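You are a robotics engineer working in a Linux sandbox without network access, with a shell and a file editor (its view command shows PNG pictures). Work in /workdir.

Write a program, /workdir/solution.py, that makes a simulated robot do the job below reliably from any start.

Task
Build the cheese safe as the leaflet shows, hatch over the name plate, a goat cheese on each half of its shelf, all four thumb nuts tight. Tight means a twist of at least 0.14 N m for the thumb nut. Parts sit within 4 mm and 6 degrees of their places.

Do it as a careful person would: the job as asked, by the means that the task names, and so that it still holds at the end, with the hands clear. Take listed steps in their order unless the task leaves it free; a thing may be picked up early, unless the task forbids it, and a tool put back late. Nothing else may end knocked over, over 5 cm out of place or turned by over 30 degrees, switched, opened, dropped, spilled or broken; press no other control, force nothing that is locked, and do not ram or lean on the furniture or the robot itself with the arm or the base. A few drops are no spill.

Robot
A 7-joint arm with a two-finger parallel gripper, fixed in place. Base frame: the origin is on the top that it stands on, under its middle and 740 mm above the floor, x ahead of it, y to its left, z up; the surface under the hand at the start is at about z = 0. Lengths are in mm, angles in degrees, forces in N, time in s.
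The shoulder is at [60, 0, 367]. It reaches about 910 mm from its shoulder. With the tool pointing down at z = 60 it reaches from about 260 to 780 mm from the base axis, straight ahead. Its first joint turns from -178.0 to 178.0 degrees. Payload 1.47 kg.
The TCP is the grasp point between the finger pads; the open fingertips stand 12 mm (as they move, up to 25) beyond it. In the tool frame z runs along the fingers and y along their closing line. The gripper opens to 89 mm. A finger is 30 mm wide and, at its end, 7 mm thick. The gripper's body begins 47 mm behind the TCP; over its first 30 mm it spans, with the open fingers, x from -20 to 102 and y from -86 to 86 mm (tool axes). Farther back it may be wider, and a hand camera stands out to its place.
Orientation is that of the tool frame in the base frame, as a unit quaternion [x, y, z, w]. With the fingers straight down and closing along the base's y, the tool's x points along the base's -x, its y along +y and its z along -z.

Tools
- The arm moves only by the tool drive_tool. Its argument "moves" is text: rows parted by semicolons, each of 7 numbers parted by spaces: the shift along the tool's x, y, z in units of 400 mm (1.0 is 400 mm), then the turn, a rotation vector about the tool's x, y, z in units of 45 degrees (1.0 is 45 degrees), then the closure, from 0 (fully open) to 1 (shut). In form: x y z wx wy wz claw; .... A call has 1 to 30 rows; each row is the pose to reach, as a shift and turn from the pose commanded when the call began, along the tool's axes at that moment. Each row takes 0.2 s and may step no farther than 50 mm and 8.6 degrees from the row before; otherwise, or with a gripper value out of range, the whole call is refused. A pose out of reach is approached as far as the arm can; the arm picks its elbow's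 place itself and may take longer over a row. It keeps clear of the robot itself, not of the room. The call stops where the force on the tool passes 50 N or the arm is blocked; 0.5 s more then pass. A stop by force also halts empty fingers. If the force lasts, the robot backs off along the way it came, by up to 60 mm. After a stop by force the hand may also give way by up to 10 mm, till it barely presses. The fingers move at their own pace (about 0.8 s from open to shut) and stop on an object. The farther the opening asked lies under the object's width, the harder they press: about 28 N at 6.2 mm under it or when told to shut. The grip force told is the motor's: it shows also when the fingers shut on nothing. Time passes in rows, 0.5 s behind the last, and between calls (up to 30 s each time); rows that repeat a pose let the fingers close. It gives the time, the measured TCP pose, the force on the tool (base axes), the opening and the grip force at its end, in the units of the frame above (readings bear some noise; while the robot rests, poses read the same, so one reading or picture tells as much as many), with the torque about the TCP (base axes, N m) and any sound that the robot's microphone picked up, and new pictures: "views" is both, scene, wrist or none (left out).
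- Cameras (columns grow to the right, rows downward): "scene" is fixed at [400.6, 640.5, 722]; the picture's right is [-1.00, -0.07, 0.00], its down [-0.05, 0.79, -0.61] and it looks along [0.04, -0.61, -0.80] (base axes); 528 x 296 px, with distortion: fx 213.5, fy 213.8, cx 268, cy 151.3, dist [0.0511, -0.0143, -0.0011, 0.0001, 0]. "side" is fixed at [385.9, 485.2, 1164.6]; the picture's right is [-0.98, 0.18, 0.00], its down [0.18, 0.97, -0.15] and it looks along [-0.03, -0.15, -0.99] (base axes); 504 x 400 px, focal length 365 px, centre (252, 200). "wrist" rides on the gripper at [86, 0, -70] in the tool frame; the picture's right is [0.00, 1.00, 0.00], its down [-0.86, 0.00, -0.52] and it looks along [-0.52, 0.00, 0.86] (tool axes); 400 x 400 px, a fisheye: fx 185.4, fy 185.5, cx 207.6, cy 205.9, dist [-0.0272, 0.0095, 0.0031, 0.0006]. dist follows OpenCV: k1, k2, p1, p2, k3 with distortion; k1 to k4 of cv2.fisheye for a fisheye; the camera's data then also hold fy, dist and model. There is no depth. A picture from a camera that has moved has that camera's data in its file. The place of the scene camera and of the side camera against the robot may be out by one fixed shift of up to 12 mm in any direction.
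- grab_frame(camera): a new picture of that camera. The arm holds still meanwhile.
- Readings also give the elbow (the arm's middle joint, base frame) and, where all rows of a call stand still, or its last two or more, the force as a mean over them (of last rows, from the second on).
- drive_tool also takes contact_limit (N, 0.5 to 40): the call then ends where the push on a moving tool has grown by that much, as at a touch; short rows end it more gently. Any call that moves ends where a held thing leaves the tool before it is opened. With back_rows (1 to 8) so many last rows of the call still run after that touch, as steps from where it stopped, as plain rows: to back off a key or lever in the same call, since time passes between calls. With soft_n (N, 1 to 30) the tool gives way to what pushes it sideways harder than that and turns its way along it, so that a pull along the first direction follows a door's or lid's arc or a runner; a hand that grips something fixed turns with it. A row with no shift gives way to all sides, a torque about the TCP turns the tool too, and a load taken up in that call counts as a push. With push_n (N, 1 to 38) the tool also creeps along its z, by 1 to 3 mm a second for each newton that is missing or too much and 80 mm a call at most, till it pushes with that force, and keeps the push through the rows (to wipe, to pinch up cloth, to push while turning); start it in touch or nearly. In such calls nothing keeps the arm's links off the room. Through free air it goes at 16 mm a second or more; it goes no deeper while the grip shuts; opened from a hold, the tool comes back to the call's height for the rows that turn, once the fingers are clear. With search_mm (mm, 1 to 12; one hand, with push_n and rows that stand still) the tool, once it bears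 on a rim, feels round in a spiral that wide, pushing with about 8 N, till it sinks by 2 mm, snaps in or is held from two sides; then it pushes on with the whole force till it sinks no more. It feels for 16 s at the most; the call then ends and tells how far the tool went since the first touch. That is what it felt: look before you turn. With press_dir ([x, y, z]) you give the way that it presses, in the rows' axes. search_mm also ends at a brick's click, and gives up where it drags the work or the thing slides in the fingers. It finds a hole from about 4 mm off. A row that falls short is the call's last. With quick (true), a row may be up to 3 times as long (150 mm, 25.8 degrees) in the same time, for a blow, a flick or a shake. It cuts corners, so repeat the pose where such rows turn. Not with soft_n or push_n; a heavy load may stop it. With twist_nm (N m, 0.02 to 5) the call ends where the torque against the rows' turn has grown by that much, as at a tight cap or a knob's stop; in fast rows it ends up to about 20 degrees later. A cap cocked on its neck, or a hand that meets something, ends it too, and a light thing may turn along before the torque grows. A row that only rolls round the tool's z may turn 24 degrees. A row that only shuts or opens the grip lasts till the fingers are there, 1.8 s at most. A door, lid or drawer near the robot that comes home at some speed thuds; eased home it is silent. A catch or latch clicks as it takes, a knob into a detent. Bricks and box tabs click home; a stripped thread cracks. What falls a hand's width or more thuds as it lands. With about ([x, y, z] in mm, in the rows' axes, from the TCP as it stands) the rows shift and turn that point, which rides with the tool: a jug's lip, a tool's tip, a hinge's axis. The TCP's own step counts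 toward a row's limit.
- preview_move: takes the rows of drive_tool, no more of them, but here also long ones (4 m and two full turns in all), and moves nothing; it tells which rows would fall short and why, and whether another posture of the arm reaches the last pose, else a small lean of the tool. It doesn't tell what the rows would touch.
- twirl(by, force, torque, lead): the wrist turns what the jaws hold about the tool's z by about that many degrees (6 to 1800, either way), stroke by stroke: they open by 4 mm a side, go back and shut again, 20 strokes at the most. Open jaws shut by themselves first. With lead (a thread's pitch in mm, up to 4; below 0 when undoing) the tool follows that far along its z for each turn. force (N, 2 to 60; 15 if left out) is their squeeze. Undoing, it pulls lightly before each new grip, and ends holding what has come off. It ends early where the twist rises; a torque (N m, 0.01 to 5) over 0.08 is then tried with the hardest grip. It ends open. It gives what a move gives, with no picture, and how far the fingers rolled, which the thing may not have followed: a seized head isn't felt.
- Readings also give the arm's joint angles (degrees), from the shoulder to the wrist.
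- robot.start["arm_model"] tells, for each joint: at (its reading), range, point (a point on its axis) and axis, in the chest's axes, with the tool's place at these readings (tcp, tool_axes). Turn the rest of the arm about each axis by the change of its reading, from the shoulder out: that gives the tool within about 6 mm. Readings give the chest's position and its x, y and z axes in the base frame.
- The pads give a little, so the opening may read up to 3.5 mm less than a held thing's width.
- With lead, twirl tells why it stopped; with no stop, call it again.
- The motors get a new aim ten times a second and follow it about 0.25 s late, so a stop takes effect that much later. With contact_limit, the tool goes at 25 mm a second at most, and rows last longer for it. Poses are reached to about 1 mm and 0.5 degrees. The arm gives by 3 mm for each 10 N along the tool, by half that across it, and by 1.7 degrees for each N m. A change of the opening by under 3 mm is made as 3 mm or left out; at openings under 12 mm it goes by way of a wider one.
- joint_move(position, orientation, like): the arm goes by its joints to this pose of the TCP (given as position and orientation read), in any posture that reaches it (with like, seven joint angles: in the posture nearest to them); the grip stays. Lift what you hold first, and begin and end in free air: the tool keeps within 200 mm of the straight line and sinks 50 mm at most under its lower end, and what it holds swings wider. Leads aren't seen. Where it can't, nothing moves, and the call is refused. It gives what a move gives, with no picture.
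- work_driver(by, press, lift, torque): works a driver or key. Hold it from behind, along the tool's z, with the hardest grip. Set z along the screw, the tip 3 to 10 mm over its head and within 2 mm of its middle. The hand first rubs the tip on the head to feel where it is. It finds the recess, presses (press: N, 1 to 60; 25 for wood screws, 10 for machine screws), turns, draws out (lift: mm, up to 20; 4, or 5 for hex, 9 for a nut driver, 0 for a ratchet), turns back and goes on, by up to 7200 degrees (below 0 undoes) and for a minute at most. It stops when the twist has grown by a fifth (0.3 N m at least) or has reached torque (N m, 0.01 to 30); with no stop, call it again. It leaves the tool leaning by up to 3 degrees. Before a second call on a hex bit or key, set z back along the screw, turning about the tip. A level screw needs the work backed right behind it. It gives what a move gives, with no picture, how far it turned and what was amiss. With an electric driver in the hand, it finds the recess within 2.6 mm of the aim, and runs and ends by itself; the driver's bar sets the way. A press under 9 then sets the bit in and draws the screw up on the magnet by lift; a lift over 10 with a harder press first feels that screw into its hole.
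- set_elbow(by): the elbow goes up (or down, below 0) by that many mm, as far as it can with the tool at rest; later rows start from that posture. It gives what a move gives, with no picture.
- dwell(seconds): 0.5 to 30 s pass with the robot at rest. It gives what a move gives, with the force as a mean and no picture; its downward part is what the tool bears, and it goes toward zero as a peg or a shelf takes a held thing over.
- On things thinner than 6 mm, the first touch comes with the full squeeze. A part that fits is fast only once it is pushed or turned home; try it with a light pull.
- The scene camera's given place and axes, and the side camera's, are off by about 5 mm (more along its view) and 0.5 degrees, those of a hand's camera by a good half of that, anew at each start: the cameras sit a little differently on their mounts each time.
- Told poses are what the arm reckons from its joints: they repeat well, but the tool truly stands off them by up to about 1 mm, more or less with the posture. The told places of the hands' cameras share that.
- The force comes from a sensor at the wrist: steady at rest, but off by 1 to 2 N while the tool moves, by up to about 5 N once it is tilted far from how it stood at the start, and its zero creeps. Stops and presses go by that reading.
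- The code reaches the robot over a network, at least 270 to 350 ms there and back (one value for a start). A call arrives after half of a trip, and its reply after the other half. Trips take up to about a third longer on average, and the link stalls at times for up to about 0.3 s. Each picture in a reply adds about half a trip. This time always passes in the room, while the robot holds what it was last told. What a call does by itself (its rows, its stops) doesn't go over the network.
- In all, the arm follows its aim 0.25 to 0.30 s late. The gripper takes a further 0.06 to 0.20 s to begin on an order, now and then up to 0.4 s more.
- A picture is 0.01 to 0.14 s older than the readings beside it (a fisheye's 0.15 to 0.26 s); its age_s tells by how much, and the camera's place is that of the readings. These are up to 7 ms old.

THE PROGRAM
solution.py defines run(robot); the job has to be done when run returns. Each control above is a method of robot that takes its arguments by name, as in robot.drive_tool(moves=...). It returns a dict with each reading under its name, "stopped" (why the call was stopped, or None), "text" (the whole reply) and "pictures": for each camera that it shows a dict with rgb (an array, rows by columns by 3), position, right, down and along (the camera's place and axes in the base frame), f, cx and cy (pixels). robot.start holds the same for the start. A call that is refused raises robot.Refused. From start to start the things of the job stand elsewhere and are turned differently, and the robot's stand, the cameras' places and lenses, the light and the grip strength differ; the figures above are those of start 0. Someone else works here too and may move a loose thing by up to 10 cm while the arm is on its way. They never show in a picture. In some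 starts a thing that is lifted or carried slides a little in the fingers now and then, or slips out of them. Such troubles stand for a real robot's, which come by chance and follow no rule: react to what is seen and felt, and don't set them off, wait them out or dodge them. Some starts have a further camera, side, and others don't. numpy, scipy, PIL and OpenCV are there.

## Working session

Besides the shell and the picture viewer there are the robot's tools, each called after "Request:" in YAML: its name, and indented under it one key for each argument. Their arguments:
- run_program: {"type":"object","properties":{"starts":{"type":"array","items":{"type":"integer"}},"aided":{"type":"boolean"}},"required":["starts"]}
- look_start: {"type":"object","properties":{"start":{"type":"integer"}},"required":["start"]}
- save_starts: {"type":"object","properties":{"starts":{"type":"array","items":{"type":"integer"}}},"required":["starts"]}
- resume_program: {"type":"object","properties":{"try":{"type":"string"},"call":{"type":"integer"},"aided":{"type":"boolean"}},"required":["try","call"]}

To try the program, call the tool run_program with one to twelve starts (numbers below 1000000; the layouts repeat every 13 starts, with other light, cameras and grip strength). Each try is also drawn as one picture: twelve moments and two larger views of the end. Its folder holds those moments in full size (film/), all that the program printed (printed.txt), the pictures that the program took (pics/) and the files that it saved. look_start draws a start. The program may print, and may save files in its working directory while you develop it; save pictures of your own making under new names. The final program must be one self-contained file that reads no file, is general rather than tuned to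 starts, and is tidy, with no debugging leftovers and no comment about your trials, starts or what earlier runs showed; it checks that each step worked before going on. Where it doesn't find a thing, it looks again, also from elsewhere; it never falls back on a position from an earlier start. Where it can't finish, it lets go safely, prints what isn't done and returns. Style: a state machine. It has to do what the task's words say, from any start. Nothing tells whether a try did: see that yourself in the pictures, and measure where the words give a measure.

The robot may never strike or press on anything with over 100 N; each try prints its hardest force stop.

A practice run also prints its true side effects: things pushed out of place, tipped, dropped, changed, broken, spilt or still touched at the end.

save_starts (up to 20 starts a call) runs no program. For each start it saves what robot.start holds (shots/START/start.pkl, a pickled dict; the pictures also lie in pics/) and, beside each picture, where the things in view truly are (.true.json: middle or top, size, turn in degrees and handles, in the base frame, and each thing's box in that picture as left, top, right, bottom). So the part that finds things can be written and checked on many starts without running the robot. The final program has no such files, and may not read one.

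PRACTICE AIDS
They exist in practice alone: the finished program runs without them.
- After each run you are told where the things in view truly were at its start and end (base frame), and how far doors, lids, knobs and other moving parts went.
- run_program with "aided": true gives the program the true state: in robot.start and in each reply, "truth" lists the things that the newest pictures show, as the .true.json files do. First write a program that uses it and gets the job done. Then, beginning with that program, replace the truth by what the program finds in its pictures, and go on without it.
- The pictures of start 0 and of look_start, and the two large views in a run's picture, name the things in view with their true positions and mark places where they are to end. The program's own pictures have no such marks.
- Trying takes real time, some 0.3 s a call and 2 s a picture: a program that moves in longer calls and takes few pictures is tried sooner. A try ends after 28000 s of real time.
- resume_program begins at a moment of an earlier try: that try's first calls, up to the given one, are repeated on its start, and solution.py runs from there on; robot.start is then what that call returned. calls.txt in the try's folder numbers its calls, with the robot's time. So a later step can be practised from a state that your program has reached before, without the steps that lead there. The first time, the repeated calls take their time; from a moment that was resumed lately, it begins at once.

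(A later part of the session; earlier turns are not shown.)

```bash
cd /workdir; cat > dev/t91.py <<'E'
import glob,re,os
for f in sorted(glob.glob('/workdir/runs/02[2-9]*/trace.txt')+glob.glob('/workdir/runs/03*/trace.txt')):
    cur=None;C=[]
    for l in open(f):
        m=re.match(r'  \[\d+\] plan (post|short|long|shelf|cheese|roof|nut|hatch)',l)
        if m: cur=dict(k=m[1][:2],det=' None ' in l,ev='',g=None)
        if cur is None: continue
        m=re.match(r'  \[\d+\] grip (\S+)',l)
        if m and cur['g'] is None:
            cur['g']=float(m[1]);C.append(cur)
            if cur['k']=='nu': cur['k']='nE' if cur['g']>25 else 'nL' if cur['det'] else 'nS'
        m=re.match(r'  \[\d+\] in hand \S+ \((\S+) (\S+) (\S+) (\S+) (\S+)',l)
        if m and not cur['ev'] and (abs(float(m[3]))>2.8 or abs(float(m[1]))>3 or abs(float(m[5]))>3): cur['ev']='~%.0f'%(float(m[1])**2+float(m[3])**2)**.5
        m=re.match(r'  \[\d+\] gauge \((\S+) (\S+) (\S+) (\S+) (\S+)',l)
        if m and not cur['ev'] and abs(float(m[3]))>3: cur['ev']='~%.0f'%abs(float(m[3]))
        m=re.match(r'  \[\d+\] seat True height (\S+)',l)
        if m and not cur['ev'] and float(m[1])>3.5 and cur['k'][0] in 'nc': cur['ev']='~%.0f'%float(m[1])
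        if re.match(r'(grasp|carry):.*(left the tool|do not hold)',l): cur['ev']='!'+l[0]
    if len(C)>8: print(f.split('/')[3],len(C),'nL%d nE%d nS%d'%tuple(sum(c['k']==k for c in C) for k in('nL','nE','nS')),' '.join('%d:%s%s'%(i,c['k'],c['ev']) for i,c in enumerate(C) if c['ev']))
E
python dev/t91.py
```

```text
023_start39 11 nL3 nE0 nS1 3:ro~4 5:ro~11 6:nL~2 7:nL~1 8:nS~2 9:nL!g
023_start40 11 nL1 nE0 nS1 8:nL~3 9:nS~3 10:ha~5
023_start41 13 nL3 nE1 nS1 7:nL~3 8:nE~4 9:nL~1 10:nL~4 11:nS~5
023_start45 12 nL2 nE1 nS0 10:nL~0 11:nL~6
023_start47 9 nL1 nE0 nS0 3:po~4 4:ro~7 7:nL!c
023_start48 15 nL7 nE0 nS1 7:nL~0 8:nL~1 9:nL~2 10:nL~4 11:nL~5 12:nS~8 13:nL~3 14:nL~1
023_start49 10 nL1 nE1 nS1 7:nE~5 8:nL~1 9:nS~1
024_start54 12 nL0 nE0 nS0 4:sh~1 5:sh~1 6:sh~1 7:lo~3 9:ch~3 10:ch~1 11:sh~3
024_start55 9 nL4 nE1 nS4 
024_start56 10 nL0 nE0 nS0 0:po~4 3:po!c 4:po!c 6:sh~4 8:sh~4 9:sh~4
024_start57 10 nL4 nE2 nS4 
024_start58 10 nL4 nE2 nS4 0:nE!g 4:nL~4
024_start59 13 nL0 nE0 nS0 11:ch~3 12:ch!g
024_start61 11 nL7 nE0 nS4 1:nS!g
024_start62 10 nL5 nE2 nS3 4:nL!g
024_start63 17 nL0 nE0 nS0 
024_start64 11 nL5 nE2 nS4 
025_start65 25 nL4 nE0 nS4 
025_start67 33 nL13 nE0 nS4 
025_start68 14 nL0 nE0 nS0 2:po~5 9:ch!g 10:ch~4 11:sh~8 13:lo~7
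025_start69 31 nL8 nE0 nS4 0:po~4 6:lo~4 10:ch~3 11:ch~10 19:nL!c 23:nL!c 29:ha!g
025_start70 26 nL5 nE0 nS4 9:ch~0 10:ch~1
025_start71 17 nL0 nE0 nS0 0:po~5 2:po~5 6:sh~4 9:sh~4 11:sh~4 15:sh~4
025_start72 31 nL7 nE1 nS4 2:po~4 11:ch~1 12:ch!g 19:nL!c 23:nL!c
025_start73 10 nL0 nE0 nS0 7:sh~1 9:ch~3
025_start75 28 nL5 nE2 nS4 9:ch~4 10:ch~0
025_start76 11 nL0 nE0 nS0 9:ch~4 10:ch~2
025_start77 27 nL5 nE1 nS4 9:ch~1 10:ch~1
029_start81 26 nL4 nE0 nS4 2:po~4
030_start78 10 nL0 nE0 nS0 8:ch!c
030_start80 27 nL7 nE0 nS4 
030_start82 24 nL3 nE3 nS2 2:po~3 10:ch!g 22:nE!g 23:nE!c
030_start83 27 nL4 nE2 nS4 6:sh~3 7:lo~3 15:ro~5
030_start84 28 nL5 nE1 nS4 
030_start86 27 nL6 nE0 nS4 
030_start87 25 nL4 nE0 nS5 21:nL!g
030_start88 30 nL7 nE1 nS4 1:po~4 9:sh~3 12:sh~6 15:lo~4 18:nL!g
030_start89 27 nL5 nE1 nS4 
030_start90 28 nL6 nE2 nS4 2:po~4 4:po~5 9:ch~5 16:nE!c 21:nL!g 23:nS!g
030_start92 19 nL0 nE0 nS0 
```

```bash
cd /workdir; ls; wc -l src/*; cat dev/build.sh; cat dev/hook.py | head -80
```

```text
dev
pics
runs
shots
solution.py
src
start0
v
   113 src/a_head.py
   143 src/b_shape.py
   161 src/c_parts.py
   347 src/d_vision.py
   194 src/e_find.py
   136 src/f_arm.py
   335 src/g_plan.py
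   217 src/h_robot.py
   172 src/i_room.py
   107 src/j_seat.py
   637 src/k_build.py
  2562 total
#!/bin/bash
# development build: sources + hook + optional extra python text
cd /workdir; cat src/*.py dev/hook.py > solution.py; echo "$1" >> solution.py; python -c "import ast;ast.parse(open('solution.py').read())"


# ================= development hook (not part of the final program)
import pickle, os, time, sys, json
np.set_printoptions(precision=2, suppress=True, linewidth=200)
SHAPES = {k: v for k, v in list(globals().items()) if isinstance(v, Shape)}
DEV = dict(calls=0, clock=0, folder=os.getcwd(), t0=time.process_time(), log=[], pics={}, truth={})
def vp(T):
    v = untwist(T); return np.r_[v[:3], np.degrees(v[3:])].round(2)
def fmt(a):
    if isinstance(a, (list, tuple, np.ndarray)): return '(' + ' '.join(fmt(x) for x in a) + ')'
    return '%g' % round(float(a), 2) if isinstance(a, (float, np.floating)) else str(a)
def note(*a): print('  [%d]' % DEV['calls'], *map(fmt, a))
class Proxy:
    def __init__(s, robot): s.r, s.start, s.Refused = robot, robot.start, robot.Refused
    def __getattr__(s, name):
        def call(**kw):
            DEV['calls'] += 1
            try: d = getattr(s.r, name)(**kw)
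            except s.r.Refused as e:
                DEV['log'].append((DEV['calls'], name, kw, str(e))); raise
            DEV['clock'] = d.get('clock', DEV['clock'])
            for c in d.get('pictures', {}).values(): c['call'] = DEV['calls']
            DEV['log'].append((DEV['calls'], name, kw, {k: v for k, v in d.items() if k != 'pictures'}))
            t = d.get('text', '')
            for line in t.split('\n'):
                if 'sound' in line.lower(): note('!!', line[:100])
            if d.get('stopped'): note('stopped', name, d['stopped'][:110])
            return d
        return call
_view_init = View.__init__
def _init(self, picture, opening, mount):
    _view_init(self, picture, opening, mount); self.source = picture.get('source') or (RUN_TAG, picture.get('call'))
    DEV['pics'][self.source[1]] = opening
View.__init__ = _init
@functools.cache
def picture_index(tag):
    import glob
    folder = os.path.dirname(glob.glob('/workdir/runs/*/tag_' + tag)[0])
    calls = [c for c, name, kw, d in pickle.load(open(folder + '/log.pkl', 'rb'))[0] if name == 'grab_frame']
    files = sorted(glob.glob(folder + '/pics/*_wrist.png'), key=lambda f: int(os.path.basename(f).split('_')[0]))
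    return dict(zip(calls, files[-len(calls):]))
def find_picture(source):
    f = picture_index(source[0])[source[1]]
    c = json.load(open(f[:-3] + 'json')); c['rgb'] = cv2.imread(f)[:, :, ::-1]; c['source'] = source; return c
class Saver(pickle.Pickler):
    def persistent_id(s, o):
        if isinstance(o, Shape): return next((('shape', k) for k, v in SHAPES.items() if v is o), None)
        if isinstance(o, View): return ('view', o.source, o.opening)
        if isinstance(o, Maps): return ('maps', [(v.source, v.opening) for v in o.views], o.origin + (o.size - 1) / 2 * o.step, o.size * o.step / 2 - 0.01, o.step)
        if isinstance(o, Proxy): return ('robot',)
        if isinstance(o, type) and o.__name__ in globals(): return ('class', o.__name__)
        if o is s.mount: return ('mount',)
class Loader(pickle.Unpickler):
    def persistent_load(s, i):
        def view(source, opening):
            if source not in s.cache: s.cache[source] = View(find_picture(source), opening, s.mount)
            return s.cache[source]
        if i[0] == 'shape': return SHAPES[i[1]]
        if i[0] == 'class': return globals()[i[1]]
        if i[0] == 'view': return view(*i[1:])
        if i[0] == 'maps': return Maps([view(*v) for v in i[1]], *i[2:])
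        return s.robot if i[0] == 'robot' else s.mount
def save_state(b, state, path):
    with open(path, 'wb') as f:
        pickle.dump((b.arm.mount, state.name, DEV['calls']), f); s = Saver(f); s.mount = b.arm.mount; s.dump(b)
def load_state(path, robot=None):
    with open(path, 'rb') as f:
        mount, state, DEV['calls'] = pickle.load(f); s = Loader(f); s.mount, s.robot, s.cache = mount, robot, {}
        return s.load(), State[state]
def checkpoint(b, state):
    if not RUN_TAG: return
    print('%s call %d t %.0f cpu %.0f' % (state.name, DEV['calls'], DEV['clock'], time.process_time() - DEV['t0']), flush=True)
    os.makedirs('st', exist_ok=True); save_state(b, state, 'st/%d_%s.pkl' % (DEV['calls'], state.name))
    if STOP(b, state): raise SystemExit
RUN_TAG, RESUME = None, {}
def STOP(b, state): return False
def run(robot):
    global RUN_TAG
    import glob, io, contextlib, traceback
```

```bash
cd /workdir; cat src/k_build.py
```

```text
# ---------------------------------------------------------------- the job

class Job:
    """A part's place on the base, and the height at which the part first meets what is built."""

    def __init__(self, name, shape, seat, meets):
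        self.name, self.shape, self.seat, self.entry = name, shape, seat, meets - seat[2, 3]
        self.part = None


def leaflet_steps():
    shelf, top = DECK + SCREEN_HEIGHT, SOCKET_FLOOR + POST_HEIGHT
    upper = shelf + SHELF_PLATE
    corners = list(zip(('front left', 'front right', 'back right', 'back left'), CORNERS, range(0, 360, 90)))

    def screens(tier, z):
        return [Job(f'{tier} back screen', LONG_SCREEN, flat(0, ROD_Y, 0, z), top),
                Job(f'{tier} left screen', SHORT_SCREEN, flat(-ROD_X, 0, 90, z), top),
                Job(f'{tier} right screen', SHORT_SCREEN, flat(ROD_X, 0, -90, z), top)]

    return [[Job(f'{name} post', POST, flat(a * ROD_X, b * ROD_Y, yaw, SOCKET_FLOOR), ROD_TOP) for name, (a, b), yaw in corners],
            screens('lower', DECK),
            [Job('shelf', SHELF, shift(z=shelf), top)],
            [Job(f'{name} cheese', CHEESE, shift(x, 0, upper), upper) for name, x in (('left', -45), ('right', 45))],
            screens('upper', upper),
            [Job('roof', ROOF, shift(z=top), ROD_TOP)],
            [Job(f'{name} nut', NUT, shift(a * ROD_X, b * ROD_Y, ROOF_TOP), ROD_TOP) for name, (a, b), _ in corners],
            [Job('hatch', HATCH, shift(0, -ROD_Y, DECK), ROOF_TOP + NUT_HEIGHT)]]


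class Goal(namedtuple('Goal', 'job carrier seat rest entry drop', defaults=[0])):
    """Where a thing is to go: `seat` is an upright frame on the carrier or the table, `rest` the thing's pose in it.
    The thing is let go `drop` higher."""

    @property
    def frame(self):
        return self.carrier.pose @ self.seat if self.carrier else self.seat

    @property
    def place(self):
        return self.frame @ shift(z=self.drop) @ self.rest


State = enum.Enum('State', 'SURVEY INSPECT ORIENT CHOOSE LOCATE SIGHT GRASP DRAG CARRY GAUGE INSERT THREAD TIGHTEN RELEASE CHECK RECOVER PARK SEEK RETIRE DONE')
SURVEY_HEIGHT = 325.0
MOST_SURVEYS, MOST_SETBACKS, MOST_TROUBLES = 6, 9, 60
TIGHT, LEAST_TIGHT = 0.2, 0.17  # N m, the second for a weak grip; the task asks for 0.14


class Builder:
    """The state machine. Each state is a method that returns the next state or raises Trouble."""

    def __init__(self, robot):
        self.arm, self.room, self.steps = Arm(robot), Room(), leaflet_steps()
        self.planner = Planner(self.arm.kinematics)
        self.thing = self.plan = self.held = None  # the thing at hand, the plan for it, and its pose in the tool's frame
        self.way = None  # the way out into free air, while the hand is down among things
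        self.views, self.surveys, self.oriented, self.sighted = [], 0, False, False
        self.setbacks, self.troubles = Counter(), 0

    def run(self, state=State.SURVEY):
        while state is not State.DONE:
            checkpoint(self, state)
            try:
                state = getattr(self, state.name.lower())()
            except Trouble as trouble:
                print(f'{state.name.lower()}: {trouble}')
                self.troubles += 1
                state = State.RECOVER if self.troubles < MOST_TROUBLES else State.RETIRE

    # ---- moving and looking

    @property
    def load(self):
        """The grasp as it truly is, if something is held."""
        return None if self.held is None else self.plan.pick.grasp._replace(tool=inverse(self.held))

    def obstacles(self, without=None):
        return Obstacles([thing for thing in self.room.things + self.room.leads if thing is not without])

    def travel(self, posture):
        """Swings to the posture. Returns whether that could be done; if not, the posture is shunned from now on."""
        self.withdraw()
        for _ in range(3):
            path = self.planner.swing(self.arm.posture, posture, self.obstacles(), self.arm.opening, self.load)
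            if not path:
                break
            if self.arm.swing(path):
                return True
        note('shun', self.arm.posture, posture.round(), bool(path))
        self.arm.kinematics.shunned.append(posture)
        return False

    def enter(self, way):
        """Swings to the outer end of a way."""
        if not self.travel(way.posture):
            raise Trouble('the arm cannot swing to where it is wanted')

    def withdraw(self, **options):
        """Goes out into free air, from where the tool stands, alongside the planned way."""
        if self.way:
            points = np.array(self.way.tools)[:, :3, 3]
            nearest = np.linalg.norm(points - self.arm.tool[:3, 3], axis=1).argmin()
            tools = [shift(*point - points[nearest]) @ self.arm.tool for point in points[nearest + 1:]]
            if not self.arm.attempt(*tools, **options) and self.arm.stopped:
                raise Trouble(self.arm.stopped)
            self.way = None

    def look_at(self, target, least_height, count=2, views=()):
        """The given views and more of a point, each from another side and, if that can be, with nothing in between."""
        views, screens = list(views), [thing for thing in self.room.things if thing.distance(target) > 3]

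        def fresh(eye):
            return all(angle(eye - target, view.eye - target) > 24 for view in views)

        def clear(eye):
            return fresh(eye) and all(thing.distance(np.linspace(target, eye, 30)[4:]).min() > 8 for thing in screens)

        for _ in range(count):
            postures = (self.planner.viewpoint(target, self.obstacles(), self.arm.opening, self.arm.posture, least_height, suits, self.load)
                        for suits in (clear, fresh))
            posture = next((q for q in postures if q is not None), None)
            if posture is not None and self.travel(posture):
                views.append(self.arm.look())
        return views

    def measure_load(self, view):
        """Finds how the thing sits in the fingers, where it may have slid or swung. Returns it as it is in the view."""
        fits, pad = [], view.tool @ shift(z=14)
        for slide, swing in ((0, 0), (0, 4), (0, -4), (5, 0), (5, 6), (5, -6), (0, 10), (0, -10), (10, 0)):
            thing = Thing(self.thing.shape, pad @ shift(z=slide) @ turn(Y, swing) @ shift(z=-14) @ self.held)
            score = fit(thing, [view], self.room.things, (6, 4, 2.5, 1.5), ((1.5, 0.6, 2), (0.9, 3, 0.9)), pad)
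            fits.append((score - 0.004 * sum(apart(view.tool @ self.held, thing.pose)), thing))
        score, thing = max(fits, key=lambda pair: pair[0])
        note('in hand', round(score, 2), vp(inverse(pad) @ thing.pose @ self.plan.pick.grasp.tool @ shift(z=14)), self.arm.opening, [round(f[0], 2) for f in fits])
        self.held = inverse(view.tool) @ thing.pose
        return thing

    def measure_carrier(self, view, load, reaches):
        """Measures what the load is to go into. If the view does not show it well, looks at it from elsewhere, once."""
        carrier = self.plan.goal.carrier
        known = carrier.pose
        score = fit(carrier, [view], self.room.things + [load], reaches, MEASURED)
        note('carrier', round(score, 2), vp(inverse(known) @ carrier.pose))
        if score < SEEN[carrier.shape]:
            self.room.put(carrier, known)
            if not self.sighted and not self.room.refind(carrier, self.look_at(carrier.middle, CRUISE)):
                raise Trouble(f'the {carrier.shape.name} is not where it was')
            self.sighted = True

    def centre_nut(self):
        """Shuts the jaws on the nut crosswise once, so that the grip proper finds it on the tool's axis."""
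        arm, opening, things = self.arm, self.arm.asked, self.obstacles(self.thing)
        room, sign = max((self.planner.free_roll(arm.posture, things, opening, sign), sign) for sign in (1, -1))
        note('centre', room)
        if room >= 70:
            arm.roll(sign * min(room, 90))
            arm.grip(0)
            arm.grip(opening)
            arm.roll(-sign * min(room, 90))

    def feeler(self):
        return Feeler(self.arm, self.held @ inverse(self.plan.goal.rest), self.plan.goal.frame)

    def grip_gently(self):
        """Closes the jaws a little farther each time, until they just hold something soft. They cannot make small steps."""
        for opening in np.arange(50.4, 43.5, -0.7):
            self.arm.grip(opening + 4)
            self.arm.grip(opening)
            note('soft', opening, self.arm.opening, self.arm.squeeze)
            if self.arm.squeeze > 1.8:
                return

    def holds(self):
        grasp = self.plan.pick.grasp
        return self.arm.squeeze > 0.45 if grasp.shape is CHEESE else abs(self.arm.opening - grasp.width - 0.5) < 3

    def check_grip(self):
        if not self.holds():
            raise Trouble(f'the fingers do not hold the {self.thing.shape.name}')

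    # ---- planning

    @property
    def open_jobs(self):
        """What is left of the first step that is not finished."""
        return next((jobs for step in self.steps if (jobs := [job for job in step if not job.part])), [])

    def wanted(self, thing):
        return any(job.shape is thing.shape for job in self.open_jobs)

    def goals(self, thing, jobs):
        """The goals for a thing among the jobs whose places are still empty."""
        base, shape = self.room.one(BASE), thing.shape
        alike = [other for other in self.room.all(shape) if other is not thing]
        return [Goal(job, base, job.seat, mirror, job.entry) for job in jobs if job.shape is shape and not job.part
                and all(math.dist(other.middle, apply(base.pose @ job.seat, shape.middle)) > 20 for other in alike)
                for mirror in shape.mirrors if mirror[2, 2] > 0]

    def direct_plan(self, thing, things, goals, patience=0.5):
        return self.planner.carry(thing, fitting_grasps(thing.shape), goals, things, patience) if upright(thing) else None

    def detour(self, thing, things, goals, twice):
        """A plan that stands the thing where it has a direct plan to the goals, or that lays it down to that end."""
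        shape = thing.shape

        def handy(goal):
            stood = standing(shape, goal.place)
            return self.direct_plan(stood, things, goals, 99) and (self.wanted(thing) or not self.shut_in(thing, stood))

        def usable(kind):
            return [grasp for grasp in kind(thing) if self.planner.access(grasp, thing.pose, things)]

        grasps = usable(moving_grasps) or usable(cornered_grasps)
        options = [(self.standing_places, handy)]
        if twice:
            options.append((self.lying_places, lambda goal: self.detour(Thing(shape, goal.place), things, goals, False)))
        for places, useful in options if grasps else ():
            for place in places(thing)[:None if twice else 3]:
                plan = self.planner.carry(thing, grasps, place, things, 1.0 if twice else 99, useful)
                if plan:
                    return plan
        return None

    def drag_plan(self, thing, things, goals):
        """A plan that slides a lying post away from what leaves the fingers no room for a firm grip."""
        grasps = [grasp for grasp in dragging_grasps(thing) if self.planner.access(grasp, thing.pose, things)]
        firm, least, places = cornered_grasps(thing), min(things.room(thing), 4) - 0.5, []
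        for yaw in range(0, 360, 45) if grasps else ():
            along = apply(turn(Z, bearing(thing.pose[:3, 2]) + yaw), X)
            steps = (Goal(None, None, shift(*distance * along), thing.pose, 0) for distance in range(2, 40, 6))
            places += list(itertools.takewhile(lambda goal: things.room(Thing(POST, goal.place)) > least, steps))[2:]
        places.sort(key=lambda goal: -sum(things.hand_room(goal.place @ grasp.tool, grasp.opening) > LEAST_ROOM for grasp in firm))
        for goal in places:
            plan = self.planner.carry(thing, grasps, [goal], things, 0)
            if plan and self.detour(Thing(POST, goal.place), things, goals, False):
                return plan
        return None

    def loose_parts(self, shapes):
        built = [job.part for step in self.steps for job in step]
        return [thing for thing in self.room.things if thing.shape in shapes and thing not in built and self.setbacks[thing] < MOST_SETBACKS]

    def shut_in(self, thing, moved=None):
        """Whether a part, where it is or `moved`, could no longer be taken once the safe is built up to the step that wants it."""
        base, coming, moved = self.room.one(BASE), [], moved or thing
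        for step in self.steps:
            coming += [Thing(job.shape, base.pose @ job.seat) for job in step if not job.part]
            if step[0].shape is thing.shape:
                break
        things = Obstacles(self.room.besides(thing) + coming)
        return not any(self.planner.access(grasp, moved.pose, things) for grasp in moving_grasps(moved))

    def standing_places(self, thing):
        """Lists of goals, a list for each place, where a thing may be put down upright."""
        shape = thing.shape
        if shape is HATCH:
            rack = self.room.one(RACK)
            return [[Goal(None, rack, rack_seat(RACK_SLOTS[-1]), mirror, RACK_TOP - SLOT_FLOOR) for mirror in shape.mirrors]]
        rests = [turn(Z, yaw) @ mirror for yaw in range(0, 360, 30) for mirror in (shape.mirrors if shape is POST else [LEVEL])]
        return [[Goal(None, None, shift(*spot), rest, 0) for rest in rests if shape in SMALL_PARTS or self.room.has_room(thing, shift(*spot) @ rest)]
                for spot in self.room.bare_spots(max(shape.high[1], shape.high[0] / 2), thing)]

    def lying_places(self, thing):
        """Lists of goals where a post or a nut may be laid down."""
        shape = thing.shape
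        rests = [lying(shape, shape.high[0]) @ turn(Z, roll) for roll in range(0, 360, 90 if shape is POST else 30)]
        return [[Goal(None, None, flat(*spot[:2], yaw), rest, 0) for yaw in range(0, 360, 45) for rest in rests]
                for spot in (self.room.bare_spots(shape.radius, thing) if shape in (POST, NUT) else ())]

    def make_plan(self, thing, detours=True):
        """A plan that puts the thing in its place, or else one that brings it nearer to such a plan."""
        things, shape = self.obstacles(thing), thing.shape
        goals = self.goals(thing, self.open_jobs)
        if shape is NUT and thing.carrier:  # it stays on the rod that it is on
            goals, detours = [goal for goal in goals if apart(goal.place, thing.pose)[0] < 20], False
        plan = self.direct_plan(thing, things, goals)
        if plan or not detours:
            return plan
        goals = goals or self.goals(thing, itertools.chain(*self.steps))
        if not any(self.planner.access(grasp, goal.place, things) for grasp in fitting_grasps(shape) for goal in goals):
            return None
< truncated lines 283-343 >
        if views and self.room.refind(lead, views):
            self.room.things.append(lead)
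        return State.INSPECT

    def orient(self):
        """Finds the side of the base with the name plate."""
        base, views = self.room.one(BASE), self.views
        for side in (1, -1, 0):
            score = name_plate_score(base, views, self.room.things)
            if abs(score) > 0.12:
                base.pose, self.oriented = base.pose @ turn(Z, 0 if score > 0 else 180), True
                return State.CHOOSE
            views = views + self.look_at(apply(base.pose, (0, 150 * side, 0)), CRUISE, 3 * abs(side))
        print('the front of the base cannot be told')
        return State.SURVEY

    def choose(self):
        """Picks the next part: one that the safe would shut in, else one that can go straight to its place, else any of the step."""
        if not self.open_jobs:
            return State.RETIRE
        parts = sorted(self.loose_parts([job.shape for job in self.open_jobs]),
                       key=lambda thing: (self.setbacks[thing] // 3, np.linalg.norm(thing.middle - self.arm.tool[:3, 3])))
        for things, detours in ((filter(self.shut_in, self.loose_parts([SHELF, ROOF, *SMALL_PARTS])), True), (parts, False), (parts, True)):
            for self.thing in things:
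                if self.make_plan(self.thing, detours):
                    return State.LOCATE
        print('no part of this step can be taken')
        self.setbacks.clear()
        self.arm.kinematics.shunned.clear()
        unplaced = [thing for thing in self.loose_parts([job.shape for job in self.open_jobs]) if not thing.carrier]
        self.room.things = [thing for thing in self.room.things if thing not in unplaced]
        return State.SURVEY

    def locate(self):
        """Measures the thing at hand from close by, and plans its move."""
        thing = self.thing
        self.views = self.look_at(thing.middle, 130)
        if not self.views or not self.room.refind(thing, self.views):
            return State.SEEK
        self.plan = self.make_plan(thing)
        if not self.plan:
            raise Trouble(f'the {thing.shape.name} cannot be taken as it lies')
        grasp, ends = self.plan.pick.grasp, sorted((self.plan.pick.loaded, self.plan.put.loaded), key=lambda way: way.cramped)
        if grasp.firm and ends[1].cramped > 1.5 and not self.planner.swing(ends[0].posture, ends[1].posture, self.obstacles(thing), grasp.width, grasp):
            self.arm.kinematics.shunned.append(ends[1].posture)
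            raise Trouble(f'the arm could not swing the {thing.shape.name} to its place')
        note('plan', thing.shape.name, self.plan.goal.job and self.plan.goal.job.name, 'cost %.1f' % self.plan.cost, vp(self.plan.pick.grasp.tool), self.plan.goal.place[:3, 3].round())
        self.sighted = False
        return State.SIGHT if thing.shape in (SHELF, ROOF) and self.plan.goal.job else State.GRASP

    def sight(self):
        """Measures the safe from where the hand will hold the shelf or the roof, which then hides it."""
        arm, goal, way = self.arm, self.plan.goal, self.plan.put.loaded
        if not self.room.refind(goal.carrier, self.look_at(goal.carrier.middle, CRUISE)):
            raise Trouble('the base is not where it was')
        if apart(goal.place, self.plan.put.place)[0] > 8:
            return State.LOCATE
        arm.grip(self.plan.pick.grasp.opening)
        self.enter(way)
        self.way = way
        arm.descend(*way.tools[:1:-1])
        before = goal.carrier.pose
        score = fit(goal.carrier, [arm.look()], self.room.things, (3, 2, 1.5, 1.5), MEASURED)
        note('sight', round(score, 2), vp(inverse(before) @ goal.carrier.pose))
        self.sighted = True
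        return State.GRASP

    def grasp(self):
        """Goes down to the thing, takes a last look at it, grips it and lifts it."""
        arm, thing, pick = self.arm, self.thing, self.plan.pick
        grasp = pick.grasp
        arm.grip(grasp.opening)
        self.enter(pick.empty)
        self.way = pick.empty
        arm.descend(*pick.empty.tools[:2:-1])
        view = arm.look()
        if thing.carrier:
            fit(thing, [view] + self.views, self.room.things, (3, 2, 1.5), SEATED, thing.pose)
        else:
            settle(thing, [view, view] + self.views, self.room.things, (3, 2, 1.5))
        score = support(thing, [view], self.room.things, 1.5)
        note('last look', round(score, 2), np.round(apart(thing.pose, pick.place), 1))
        if score < max(0.8 - 0.15 * self.setbacks[thing], 0.35) * SEEN[thing.shape] or apart(thing.pose, pick.place)[0] > 8:
            raise Trouble(f'the {thing.shape.name} is not where it was')
        tool = thing.pose @ grasp.tool
        arm.move(shift(*0.9 * (pick.empty.tools[3] - pick.empty.tools[0])[:3, 3]) @ tool)
        if not arm.attempt(tool, step=4, contact_limit=5):
            raise Trouble(f'the fingers met something at the {thing.shape.name}')
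        if thing.shape is NUT and self.plan.goal.job and not thing.carrier:
            self.centre_nut()
        zero = arm.wrench
        if thing.shape is CHEESE:
            self.grip_gently()
        else:
            arm.grip(0)
        note('grip', arm.opening, arm.squeeze, (arm.wrench - zero).round(2))
        if thing.shape is NUT and abs(arm.opening - 16) < 1.5:
            thing.pose = thing.pose @ about(NUT.middle, turn(X, 180))
            raise Trouble('the nut has its neck where its head was taken to be')
        self.check_grip()
        self.held, self.way = inverse(grasp.tool), pick.loaded
        self.room.things.remove(thing)
        arm.move(arm.tool @ twist(arm.deflection((arm.wrench - zero) * (1, 1, 0, 0, 0, 0))))
        if not grasp.firm:
            return State.DRAG
        if thing.shape is NUT and thing.carrier:
            return State.THREAD
        self.withdraw(step=12)
        self.check_grip()
        return State.CARRY

    def drag(self):
        """Slides the thing over the table as far as it goes easily. It is measured anew before it is taken."""
        self.arm.attempt(self.plan.goal.seat @ self.arm.tool, step=3, contact_limit=6)
        return State.RELEASE

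    def carry(self):
        """Brings the thing to a hover over its goal, measuring both as it comes near."""
        arm, goal, put, shape = self.arm, self.plan.goal, self.plan.put, self.thing.shape
        self.enter(put.loaded)
        hover = goal.entry - goal.drop + HOVER + UNSEEN_SLIDE.get(shape, 0)
        for reaches in ((6, 4, 3, 2), (3, 2, 1.5), (2, 1.5)):
            self.check_grip()
            view = arm.look()
            load = Thing(shape, view.tool @ self.held) if shape in UNSEEN_SLIDE else self.measure_load(view)
            if goal.carrier and shape is not ROOF:
                self.measure_carrier(view, load, reaches)
            tool = goal.place @ inverse(self.held)
            if np.any(np.greater(apart(tool, put.loaded.tools[0]), (8, 4))) or not np.array_equal(arm.tool, view.tool):
                self.withdraw()
                self.keep_goal()
                self.setbacks[self.thing] += 0.5
                return State.CARRY if self.setbacks[self.thing] < MOST_SETBACKS else State.PARK
            target, self.way = shift(z=hover) @ tool, put.loaded
            off = apart(arm.tool, target)[0]
            rises = [(T - put.loaded.tools[0])[:3, 3] for T in put.loaded.tools[::-1]]
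            arm.descend(*[shift(*rise) @ tool for rise in rises if hover + 5 < rise[2] < arm.tool[2, 3] - tool[2, 3] + 5], target)
            if off < 2.5:
                break
        if shape in RACKED and goal.carrier:
            return State.GAUGE
        return State.THREAD if shape is NUT and goal.job else State.INSERT

    def gauge(self):
        """Feels how a panel sits in the fingers: on the rack, on the roof, or on the posts beside their grooves."""
        arm, goal, shape, held, hover = self.arm, self.plan.goal, self.thing.shape, self.held, self.arm.tool
        aside = math.copysign(10.5, goal.frame[:3, 1] @ (goal.frame[:3, 3] - SHOULDER))
        spot = (0, aside, goal.entry) if not goal.job else (0, 22, ROOF_TOP - DECK) if shape is HATCH else (10, aside, goal.entry)
        try:
            self.held = gauge_panel(self.feeler(), shape, inverse(goal.rest @ self.plan.pick.grasp.tool), *spot) @ goal.rest
        except OutOfReach:
            arm.move(shift(z=max(0, hover[2, 3] - arm.tool[2, 3])) @ arm.tool, hover, step=6)
        if not np.allclose(held, self.held):
            self.keep_goal()
        return State.CARRY if apart(held, self.held)[1] > 3.5 else State.INSERT

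    def insert(self):
        goal, thing, feeler = self.plan.goal, self.thing, self.feeler()
        seated = seat(feeler, thing.shape, goal)
        note('seat', seated, 'height %.1f' % feeler.height, vp(feeler.offset), feeler.force.round(1))
        if not seated:
            raise Trouble(f'the {thing.shape.name} does not go in')
        self.check_grip()
        feeler.unload()
        return State.RELEASE

    def thread(self):
        """Starts the nut on its rod."""
        arm, feeler = self.arm, self.feeler()
        if not start_nut(feeler, *(self.planner.free_roll(arm.posture, self.obstacles(), arm.opening, sign) for sign in (-1, 1))):
            raise Trouble('the thread does not take the nut')
        feeler.unload()
        return State.TIGHTEN

    def tighten(self):
        """Runs the nut down its rod, until the wrist has twice felt it take the twist."""
        arm, height, seated = self.arm, self.arm.tool[2, 3], (self.plan.goal.place @ inverse(self.held))[2, 3]
        felt = rolled = 0
        for _ in range(24):
            arm.twirl(by=180 if felt else 1800, force=20, torque=TIGHT if rolled < 3200 else LEAST_TIGHT, lead=PITCH)
            rolled += max(arm.rolled, 150)
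            note('twirl', arm.rolled, arm.posture, arm.wrench, height - arm.tool[2, 3])
            felt += 'torque' in (arm.stopped or '')
            if felt == 2 or rolled > 5000:
                break
            height = max(height - PITCH * arm.rolled / 360, seated - 2)
            arm.move(shift(z=height - arm.tool[2, 3]) @ arm.tool)
        if not felt:
            raise Trouble('the nut does not get tight')
        return State.RELEASE

    def release(self):
        goal, thing, put = self.plan.goal, self.thing, self.plan.put
        self.held, self.way = None, put.empty
        thing.pose, thing.carrier = standing(thing.shape, goal.frame @ goal.rest).pose, goal.carrier
        self.room.things.append(thing)
        self.arm.grip(put.grasp.opening)
        self.withdraw()
        if goal.job:
            return State.CHECK
        self.setbacks[thing] += 1
        return State.CHOOSE

    def check(self):
        """Looks whether the part has stayed in its place; if in doubt, from more sides."""
        thing, job, views = self.thing, self.plan.goal.job, [self.arm.look()]
        for more in (0, 2):
            views = self.look_at(thing.middle, CRUISE, more, views)
            if self.room.in_place(thing, views):
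                job.part = thing
                return State.CHOOSE
        raise Trouble(f'the {job.name} is not in its place')

    def recover(self):
        """Backs the hand out. What it still holds is tried again or put down, what it has lost is looked for."""
        arm, thing = self.arm, self.thing
        self.setbacks[thing] += 1
        self.sighted = self.sighted and thing.shape in (SHELF, ROOF)
        arm.attempt(arm.tool)
        if self.held is not None and self.holds():
            if self.way and not arm.attempt(shift(z=8) @ arm.tool, step=1, contact_limit=8) and thing.shape is NUT:
                return State.RELEASE
            self.withdraw(step=8)
            return State.CARRY if self.setbacks[thing] % 3 >= 1 else State.PARK
        lost = self.held is not None
        if lost:
            self.drop()
        if self.way:
            arm.grip(max(arm.opening, self.plan.pick.grasp.opening))
            self.withdraw(step=8)
        return State.SEEK if lost else State.CHOOSE if thing and self.oriented else State.INSPECT

    def drop(self):
        """Takes a lost load to be back where it came from, in its goal, or else on the table under the hand."""
        thing, plan, here = self.thing, self.plan, self.arm.tool @ self.held
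        if np.linalg.norm((here - plan.pick.place)[:2, 3]) < 30:
            thing.pose = plan.pick.place
        elif np.linalg.norm((here - plan.goal.place)[:2, 3]) < 30:
            thing.pose, thing.carrier = standing(thing.shape, plan.goal.frame @ plan.goal.rest).pose, plan.goal.carrier
        else:
            thing.pose, thing.carrier = shift(*(here - plan.pick.place)[:2, 3]) @ plan.pick.place, None
        self.room.things.append(thing)
        self.held = None

    def park(self):
        """Plans to put the load down, so that it can be taken anew."""
        thing = self.thing
        places = self.standing_places(thing) + self.lying_places(thing)
        if thing.shape in (ROOF, SHELF):
            places.append([Goal(None, None, levelled(self.plan.pick.place), LEVEL, 0)])
        if self.setbacks[thing] < 2 * MOST_SETBACKS and self.reroute(itertools.chain(*places)):
            return State.CARRY
        return State.RETIRE

    def seek(self):
        """Looks from higher up for a thing that is not where it was; failing that, over the whole table."""
        thing = self.thing
        self.setbacks[thing] += 0.5
        views = self.look_at(thing.middle, CRUISE, 3)
        if views and self.room.refind(thing, views):
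            return State.CHOOSE
        if views and thing.carrier:
            thing.carrier = None
            if self.room.refind(thing, views):
                return State.CHOOSE
        print(f'the {thing.shape.name} is lost from sight')
        self.room.things.remove(thing)
        return State.SURVEY

    def retire(self):
        """Lets go, takes the hand away and says how things stand."""
        arm = self.arm
        try:
            if self.held is not None:
                arm.attempt(shift(z=-lowest(arm.tool, arm.opening, self.load)) @ arm.tool, step=4, contact_limit=3)
                arm.grip(self.plan.pick.grasp.opening)
                self.held, self.way = None, None
                arm.move(arm.tool @ shift(z=-BACK_OFF))
            self.withdraw()
            arm.attempt(shift(z=max(0, CRUISE + 60 - lowest(arm.tool, arm.opening))) @ arm.tool)
        except Trouble as trouble:
            print(f'retire: {trouble}')
        undone = [job.name for step in self.steps for job in step if not job.part]
        print('not done: ' + ', '.join(undone) if undone else 'the cheese safe is built')
        return State.DONE


def standing(shape, T):
    """The thing at that pose, with a post's z axis taken upward."""
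    return Thing(shape, T @ POST.mirrors[1] if shape is POST and T[2, 2] < -0.5 else T)


def run(robot):
    Builder(robot).run()
```

```bash
cd /workdir; sed -n 278,345p src/k_build.py; cat src/i_room.py
```

```text
        if plan or not detours:
            return plan
        goals = goals or self.goals(thing, itertools.chain(*self.steps))
        if not any(self.planner.access(grasp, goal.place, things) for grasp in fitting_grasps(shape) for goal in goals):
            return None
        plan = self.detour(thing, things, goals, True)
        return self.drag_plan(thing, things, goals) if not plan and shape is POST and not upright(thing) else plan

    def reroute(self, goals):
        """Plans anew to take the load, as it is held now, to the first of the goals that it can go to."""
        things = self.obstacles()
        for goal in goals:
            put = self.planner.access(self.load, goal.place, things)
            if put:
                self.plan = self.plan._replace(put=put, goal=goal)
                return True
        return False

    def keep_goal(self):
        """Plans anew for the same goal. Where that leaves the hand no room, a screen may be let go higher in its grooves."""
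        goal, shape = self.plan.goal, self.thing.shape
        drops = (0, 8, 16, 24, 32) if goal.job and shape in RACKED else (0,)
        if not self.reroute(goal._replace(drop=drop) for drop in drops):
            raise Trouble(f'the {shape.name} cannot go to its place as it is held')
        note('drop', self.plan.goal.drop)

    # ---- states

    def survey(self):
        """Looks over the whole table from two arcs."""
        arm, self.thing, self.surveys = self.arm, None, self.surveys + 1
        if self.surveys > MOST_SURVEYS:
            return State.RETIRE
        arm.grip(FULLY_OPEN)
        if not self.room.things:
            arm.move(shift(z=max(0, SURVEY_HEIGHT - arm.tool[2, 3])) @ arm.tool)
        things, views, side = self.obstacles(), [], (-1) ** self.surveys
        for radius, headings in ((340, np.arange(120, -125, -20)), (560, np.arange(-120, 145, 15))):
            for heading in headings + 5 * (self.surveys - 1):
                tool = flat(*SHOULDER[:2], heading) @ downward((radius, 0, SURVEY_HEIGHT), 90 * side, 15)
                posture = next((q for q in arm.kinematics.postures(tool) if self.planner.suits(q, things, FULLY_OPEN)), None)
                if posture is not None and self.travel(posture):
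                    views.append(arm.look())
            side = -side
        if not self.room.things:
            calibrate(views)
        self.room.find_fixtures(views)
        if not all(self.room.one(shape) for shape in (BASE, ROOF, SHELF, RACK)):
            return State.SURVEY
        if not self.oriented:
            calibrate(views, [thing for thing in self.room.things if thing.shape in (BASE, ROOF, SHELF, TRAY)])
            note('mount', vp(arm.mount))
        self.room.find_leads(views)
        self.views = views
        return State.INSPECT

    def inspect(self):
        """Takes a close look at one lead."""
        lead = self.room.next_lead()
        if not lead:
            if any(len(self.room.all(shape)) < count for shape, count in SMALL_PARTS.items()):
                return State.SURVEY
            return State.CHOOSE if self.oriented else State.ORIENT
        self.room.leads.append(lead)
        views = self.look_at(lead.middle, CRUISE if len(self.room.all(POST)) < 4 else 130)
        self.room.leads.pop()
        if views and self.room.refind(lead, views):
            self.room.things.append(lead)
# ---------------------------------------------------------------- what stands where

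FIXTURES = (BASE, ROOF, SHELF, RACK, TRAY, LEAFLET, BOARD)
SMALL_PARTS = {POST: 4, CHEESE: 2, NUT: 4}
# the least support with which a thing counts as seen from close by
SEEN = {BASE: 0.4, RACK: 0.35, ROOF: 0.4, SHELF: 0.4, POST: 0.5, CHEESE: 0.5, NUT: 0.55, LONG_SCREEN: 0.35, SHORT_SCREEN: 0.35, HATCH: 0.35}


class Room:
    """The things that are known, and leads to small parts that still want a close look."""

    def __init__(self):
        self.things, self.leads, self.maps = [], [], None
        self.covers = []  # the things that hide the table in the maps

    def all(self, shape):
        return [thing for thing in self.things if thing.shape is shape]

    def one(self, shape):
        return next(iter(self.all(shape)), None)

    def besides(self, thing):
        return [other for other in self.things if other is not thing and other.carrier is not thing]

    def put(self, thing, T):
        """Moves a thing and what it carries."""
        motion = T @ inverse(thing.pose)
        for part in with_riders(thing, self.things):
            part.pose = motion @ part.pose

    def find_fixtures(self, views):
        maps = Maps(views, (200, 0), 860, 4)
        for shape in FIXTURES:
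            if not self.one(shape):
                found = [(score + fit(thing, nearest_views(views, thing.middle, 6), self.things, (6, 4, 3, 2)) + maps.paint_score(thing), thing)
                         for score, thing in search(shape, maps, self.things, 6)]
                score, thing = max(found, key=lambda pair: pair[0], default=(0, None))
                note('fixture', shape.name, [round(pair[0], 2) for pair in found], thing and thing.pose[:2, 3])
                if score > 0.7:
                    self.things.append(thing)
                    self.things += [Thing(panel, thing.pose @ rack_seat(x), thing) for x, panel in zip(RACK_SLOTS, RACKED) if shape is RACK]

    def find_leads(self, views):
        """Notes where the small parts that are still missing may be, the likeliest first."""
        middles = np.array([thing.middle[:2] for thing in self.things if thing.shape is not LEAFLET])
        low, high = middles.min(0), middles.max(0)
        self.maps, self.leads = Maps(views, (low + high) / 2, (high - low).max() / 2 + 280, 2.5), []
        self.covers = [Thing(thing.shape, thing.pose) for thing in self.things if thing.shape in (ROOF, SHELF) and not thing.carrier]
        for shape, count in SMALL_PARTS.items():
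            if len(self.all(shape)) < count:
                found = [(self._promise(thing, score, views), thing) for score, thing in search(shape, self.maps, [STAND] + self.things, 10)]
                leads = []
                for _, thing in sorted(found, key=lambda pair: -pair[0]):
                    if len(leads) < count + 3 and not any(collide(thing, lead) for lead in leads):
                        leads.append(thing)
                note('leads', shape.name, [(round(score, 2), thing.middle.round()) for score, thing in found if thing in leads])
                self.leads += leads

    def _promise(self, thing, score, views):
        """How likely a thing is that the maps suggest with that score. Its pose is bettered on the way."""
        if thing.shape is CHEESE:
            return score * (0.2 + self.maps.colour_at('wood', 0, thing.middle + oval(40, 40, 0)).mean())
        return 0.2 * min(score, 1) + self._best(thing, [thing.pose], nearest_views(views, thing.middle, 5 if thing.shape is POST else 3))

    def next_lead(self):
        """The likeliest place of a missing part where no known thing is."""
        self.leads = [lead for lead in self.leads if len(self.all(lead.shape)) < SMALL_PARTS[lead.shape]
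                      and not any(collide(lead, thing) for thing in self.things)]
        return self.leads.pop(0) if self.leads else None

    def _best(self, thing, guesses, views):
        """Moves the thing to the best fit among the guessed poses and their variants. Returns its support."""
        fits = []
        for guess in guesses:
            for T in variants(Thing(thing.shape, guess)):
                self.put(thing, T)
                fits.append((settle(thing, views, self.things), thing.pose))
        score, T = max(fits, key=lambda pair: pair[0])
        self.put(thing, T)
        return score

    def refind(self, thing, views):
        """Measures a thing in close views, where it was or else near by. Returns whether they show it."""
        if thing.carrier:
            seen = self.refind(thing.carrier, views) and fit(thing, views, self.things, (3, 2, 1.5), SEATED, thing.pose) > SEEN[thing.shape]
        else:
            seen = self._refind_loose(thing, views)
        if seen and thing.shape is POST and upright(thing):
            thing.pose = turned_to_grooves(thing, views, self.besides(thing))
        return seen

    def _refind_loose(self, thing, views):
        known, others = thing.pose, self.besides(thing)
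        score = self._best(thing, [known], views)
        if score < SEEN[thing.shape] + 0.2:
            there, was = thing.pose, Thing(thing.shape, known)
            taken = [STAND] + others + [lead for lead in self.leads if not collide(lead, was)]
            guesses = [found.pose for _, found in search(thing.shape, Maps(views, was.middle, 150 + thing.shape.radius, 2.5), taken, 3)
                       if np.linalg.norm(found.middle - was.middle) < 170]
            if thing.shape is BASE:
                guesses = [T if T[:3, 0] @ known[:3, 0] > 0 else T @ turn(Z, 180) for T in guesses]
            elsewhere = self._best(thing, guesses, views) if guesses else 0
            if elsewhere > max(score, SEEN[thing.shape]) + 0.08 * (np.linalg.norm(thing.middle - was.middle) > 15):
                score = elsewhere
            else:
                self.put(thing, there)
        note('refind', thing.shape.name, round(score, 2), thing.middle.round(1), np.round(apart(known, thing.pose), 1))
        if score < SEEN[thing.shape]:
            self.put(thing, known)
        return score >= SEEN[thing.shape]

    def in_place(self, thing, views):
        """Whether the views show a part where it has been put, measured against what carries it."""
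        fit(thing.carrier, views, self.things, (3, 2, 1.5), MEASURED)
        seen, loose = Thing(thing.shape, thing.pose), thing.shape is CHEESE
        score = fit(seen, views, self.besides(thing), (4, 3, 2, 1.5), ((6, 6, 2), (1, 1, 0.01)) if loose else ((2, 2, 3), (1, 1, 2)))
        if thing.shape is POST:
            seen.pose = turned_to_grooves(seen, views, self.besides(thing))
        distance, turning = apart(thing.pose, seen.pose)
        note('placed', thing.shape.name, round(score, 2), vp(inverse(thing.pose) @ seen.pose))
        if loose and score > SEEN[CHEESE]:
            thing.pose = seen.pose
        return score > SEEN[thing.shape] and distance < (12 if loose else 3) and turning < 4

    def _bare(self, points):
        return np.max([self.maps.colour_at('wood', 0, points)] + [cover.distance(points) < 25 for cover in self.covers], 0) > 0.4

    def has_room(self, thing, T):
        """Whether a thing would stand free on the bare table at that pose."""
        skin = Thing(thing.shape, T).skin
        return (self._bare(skin * (1, 1, 0)).mean() > 0.95
                and all(other.distance(skin).min() > 12 for other in [STAND] + self.besides(thing)))

    def bare_spots(self, radius, thing):
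        """Places on the table, within easy reach, where the survey showed nothing and no other thing stands."""
        grid = np.array(list(itertools.product(np.arange(-300.0, 800, 20), np.arange(-700.0, 700, 20), [0])))
        reach = np.linalg.norm(grid[:, :2] - SHOULDER[:2], axis=1)
        grid, reach = grid[(reach > 230) & (reach < 700)], reach[(reach > 230) & (reach < 700)]
        around = grid[:, None] + np.vstack([oval(radius + 25, radius + 25, 0), oval(radius / 2, radius / 2, 0, 6)])
        bare = self._bare(around).all(1)
        room = np.min([other.distance(grid + (0, 0, z)) for other in [STAND] + self.besides(thing) for z in (4, 60)], 0) - radius
        cost = np.abs(reach - 450) / 150 + np.clip(110 - room, 0, None) / 25 + np.linalg.norm(grid - thing.middle, axis=1) / 400
        spots = []
        for i in np.argsort(cost):
            if bare[i] and room[i] > 12 and len(spots) < 8 and all(np.linalg.norm(grid[i] - spot) > 45 for spot in spots):
                spots.append(grid[i])
        return spots


def rack_seat(x):
    return flat(x, 0, 90, SLOT_FLOOR)


def name_plate_score(base, views, others):
    """How much more like a pale plate the middle of the base's -y side looks than that of its +y side."""
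    plate = [(x, -86.5, z) for x in range(-28, 29, 7) for z in (12, 17)]
    slate = [(side * x, -86.5, 14) for side in (1, -1) for x in range(46, 80, 7)]
    scores = []
    for T in (base.pose, base.pose @ turn(Z, 180)):
        points, total, weights = apply(T, plate + slate), 0.0, 0.05
        for view in views:
            ray, pixels = view.eye - points.mean(0), view.project(points)
            on, beside = np.split(view.shows(pixels) & view.open_to(points, others), [len(plate)])
            if unit(ray) @ T[:3, 1] < -0.3 and on.mean() > 0.5 and beside.mean() > 0.3:
                blue = np.split(view.sample(pixels)[:, 2] / view.light, [len(plate)])
                weight = (unit(ray) @ T[:3, 1] * 300 / np.linalg.norm(ray)) ** 2
                total, weights = total + weight * (blue[0][on].mean() - blue[1][beside].mean()), weights + weight
        scores.append(total / weights)
    note('facing', np.round(scores, 2))
    return scores[0] - scores[1]
```

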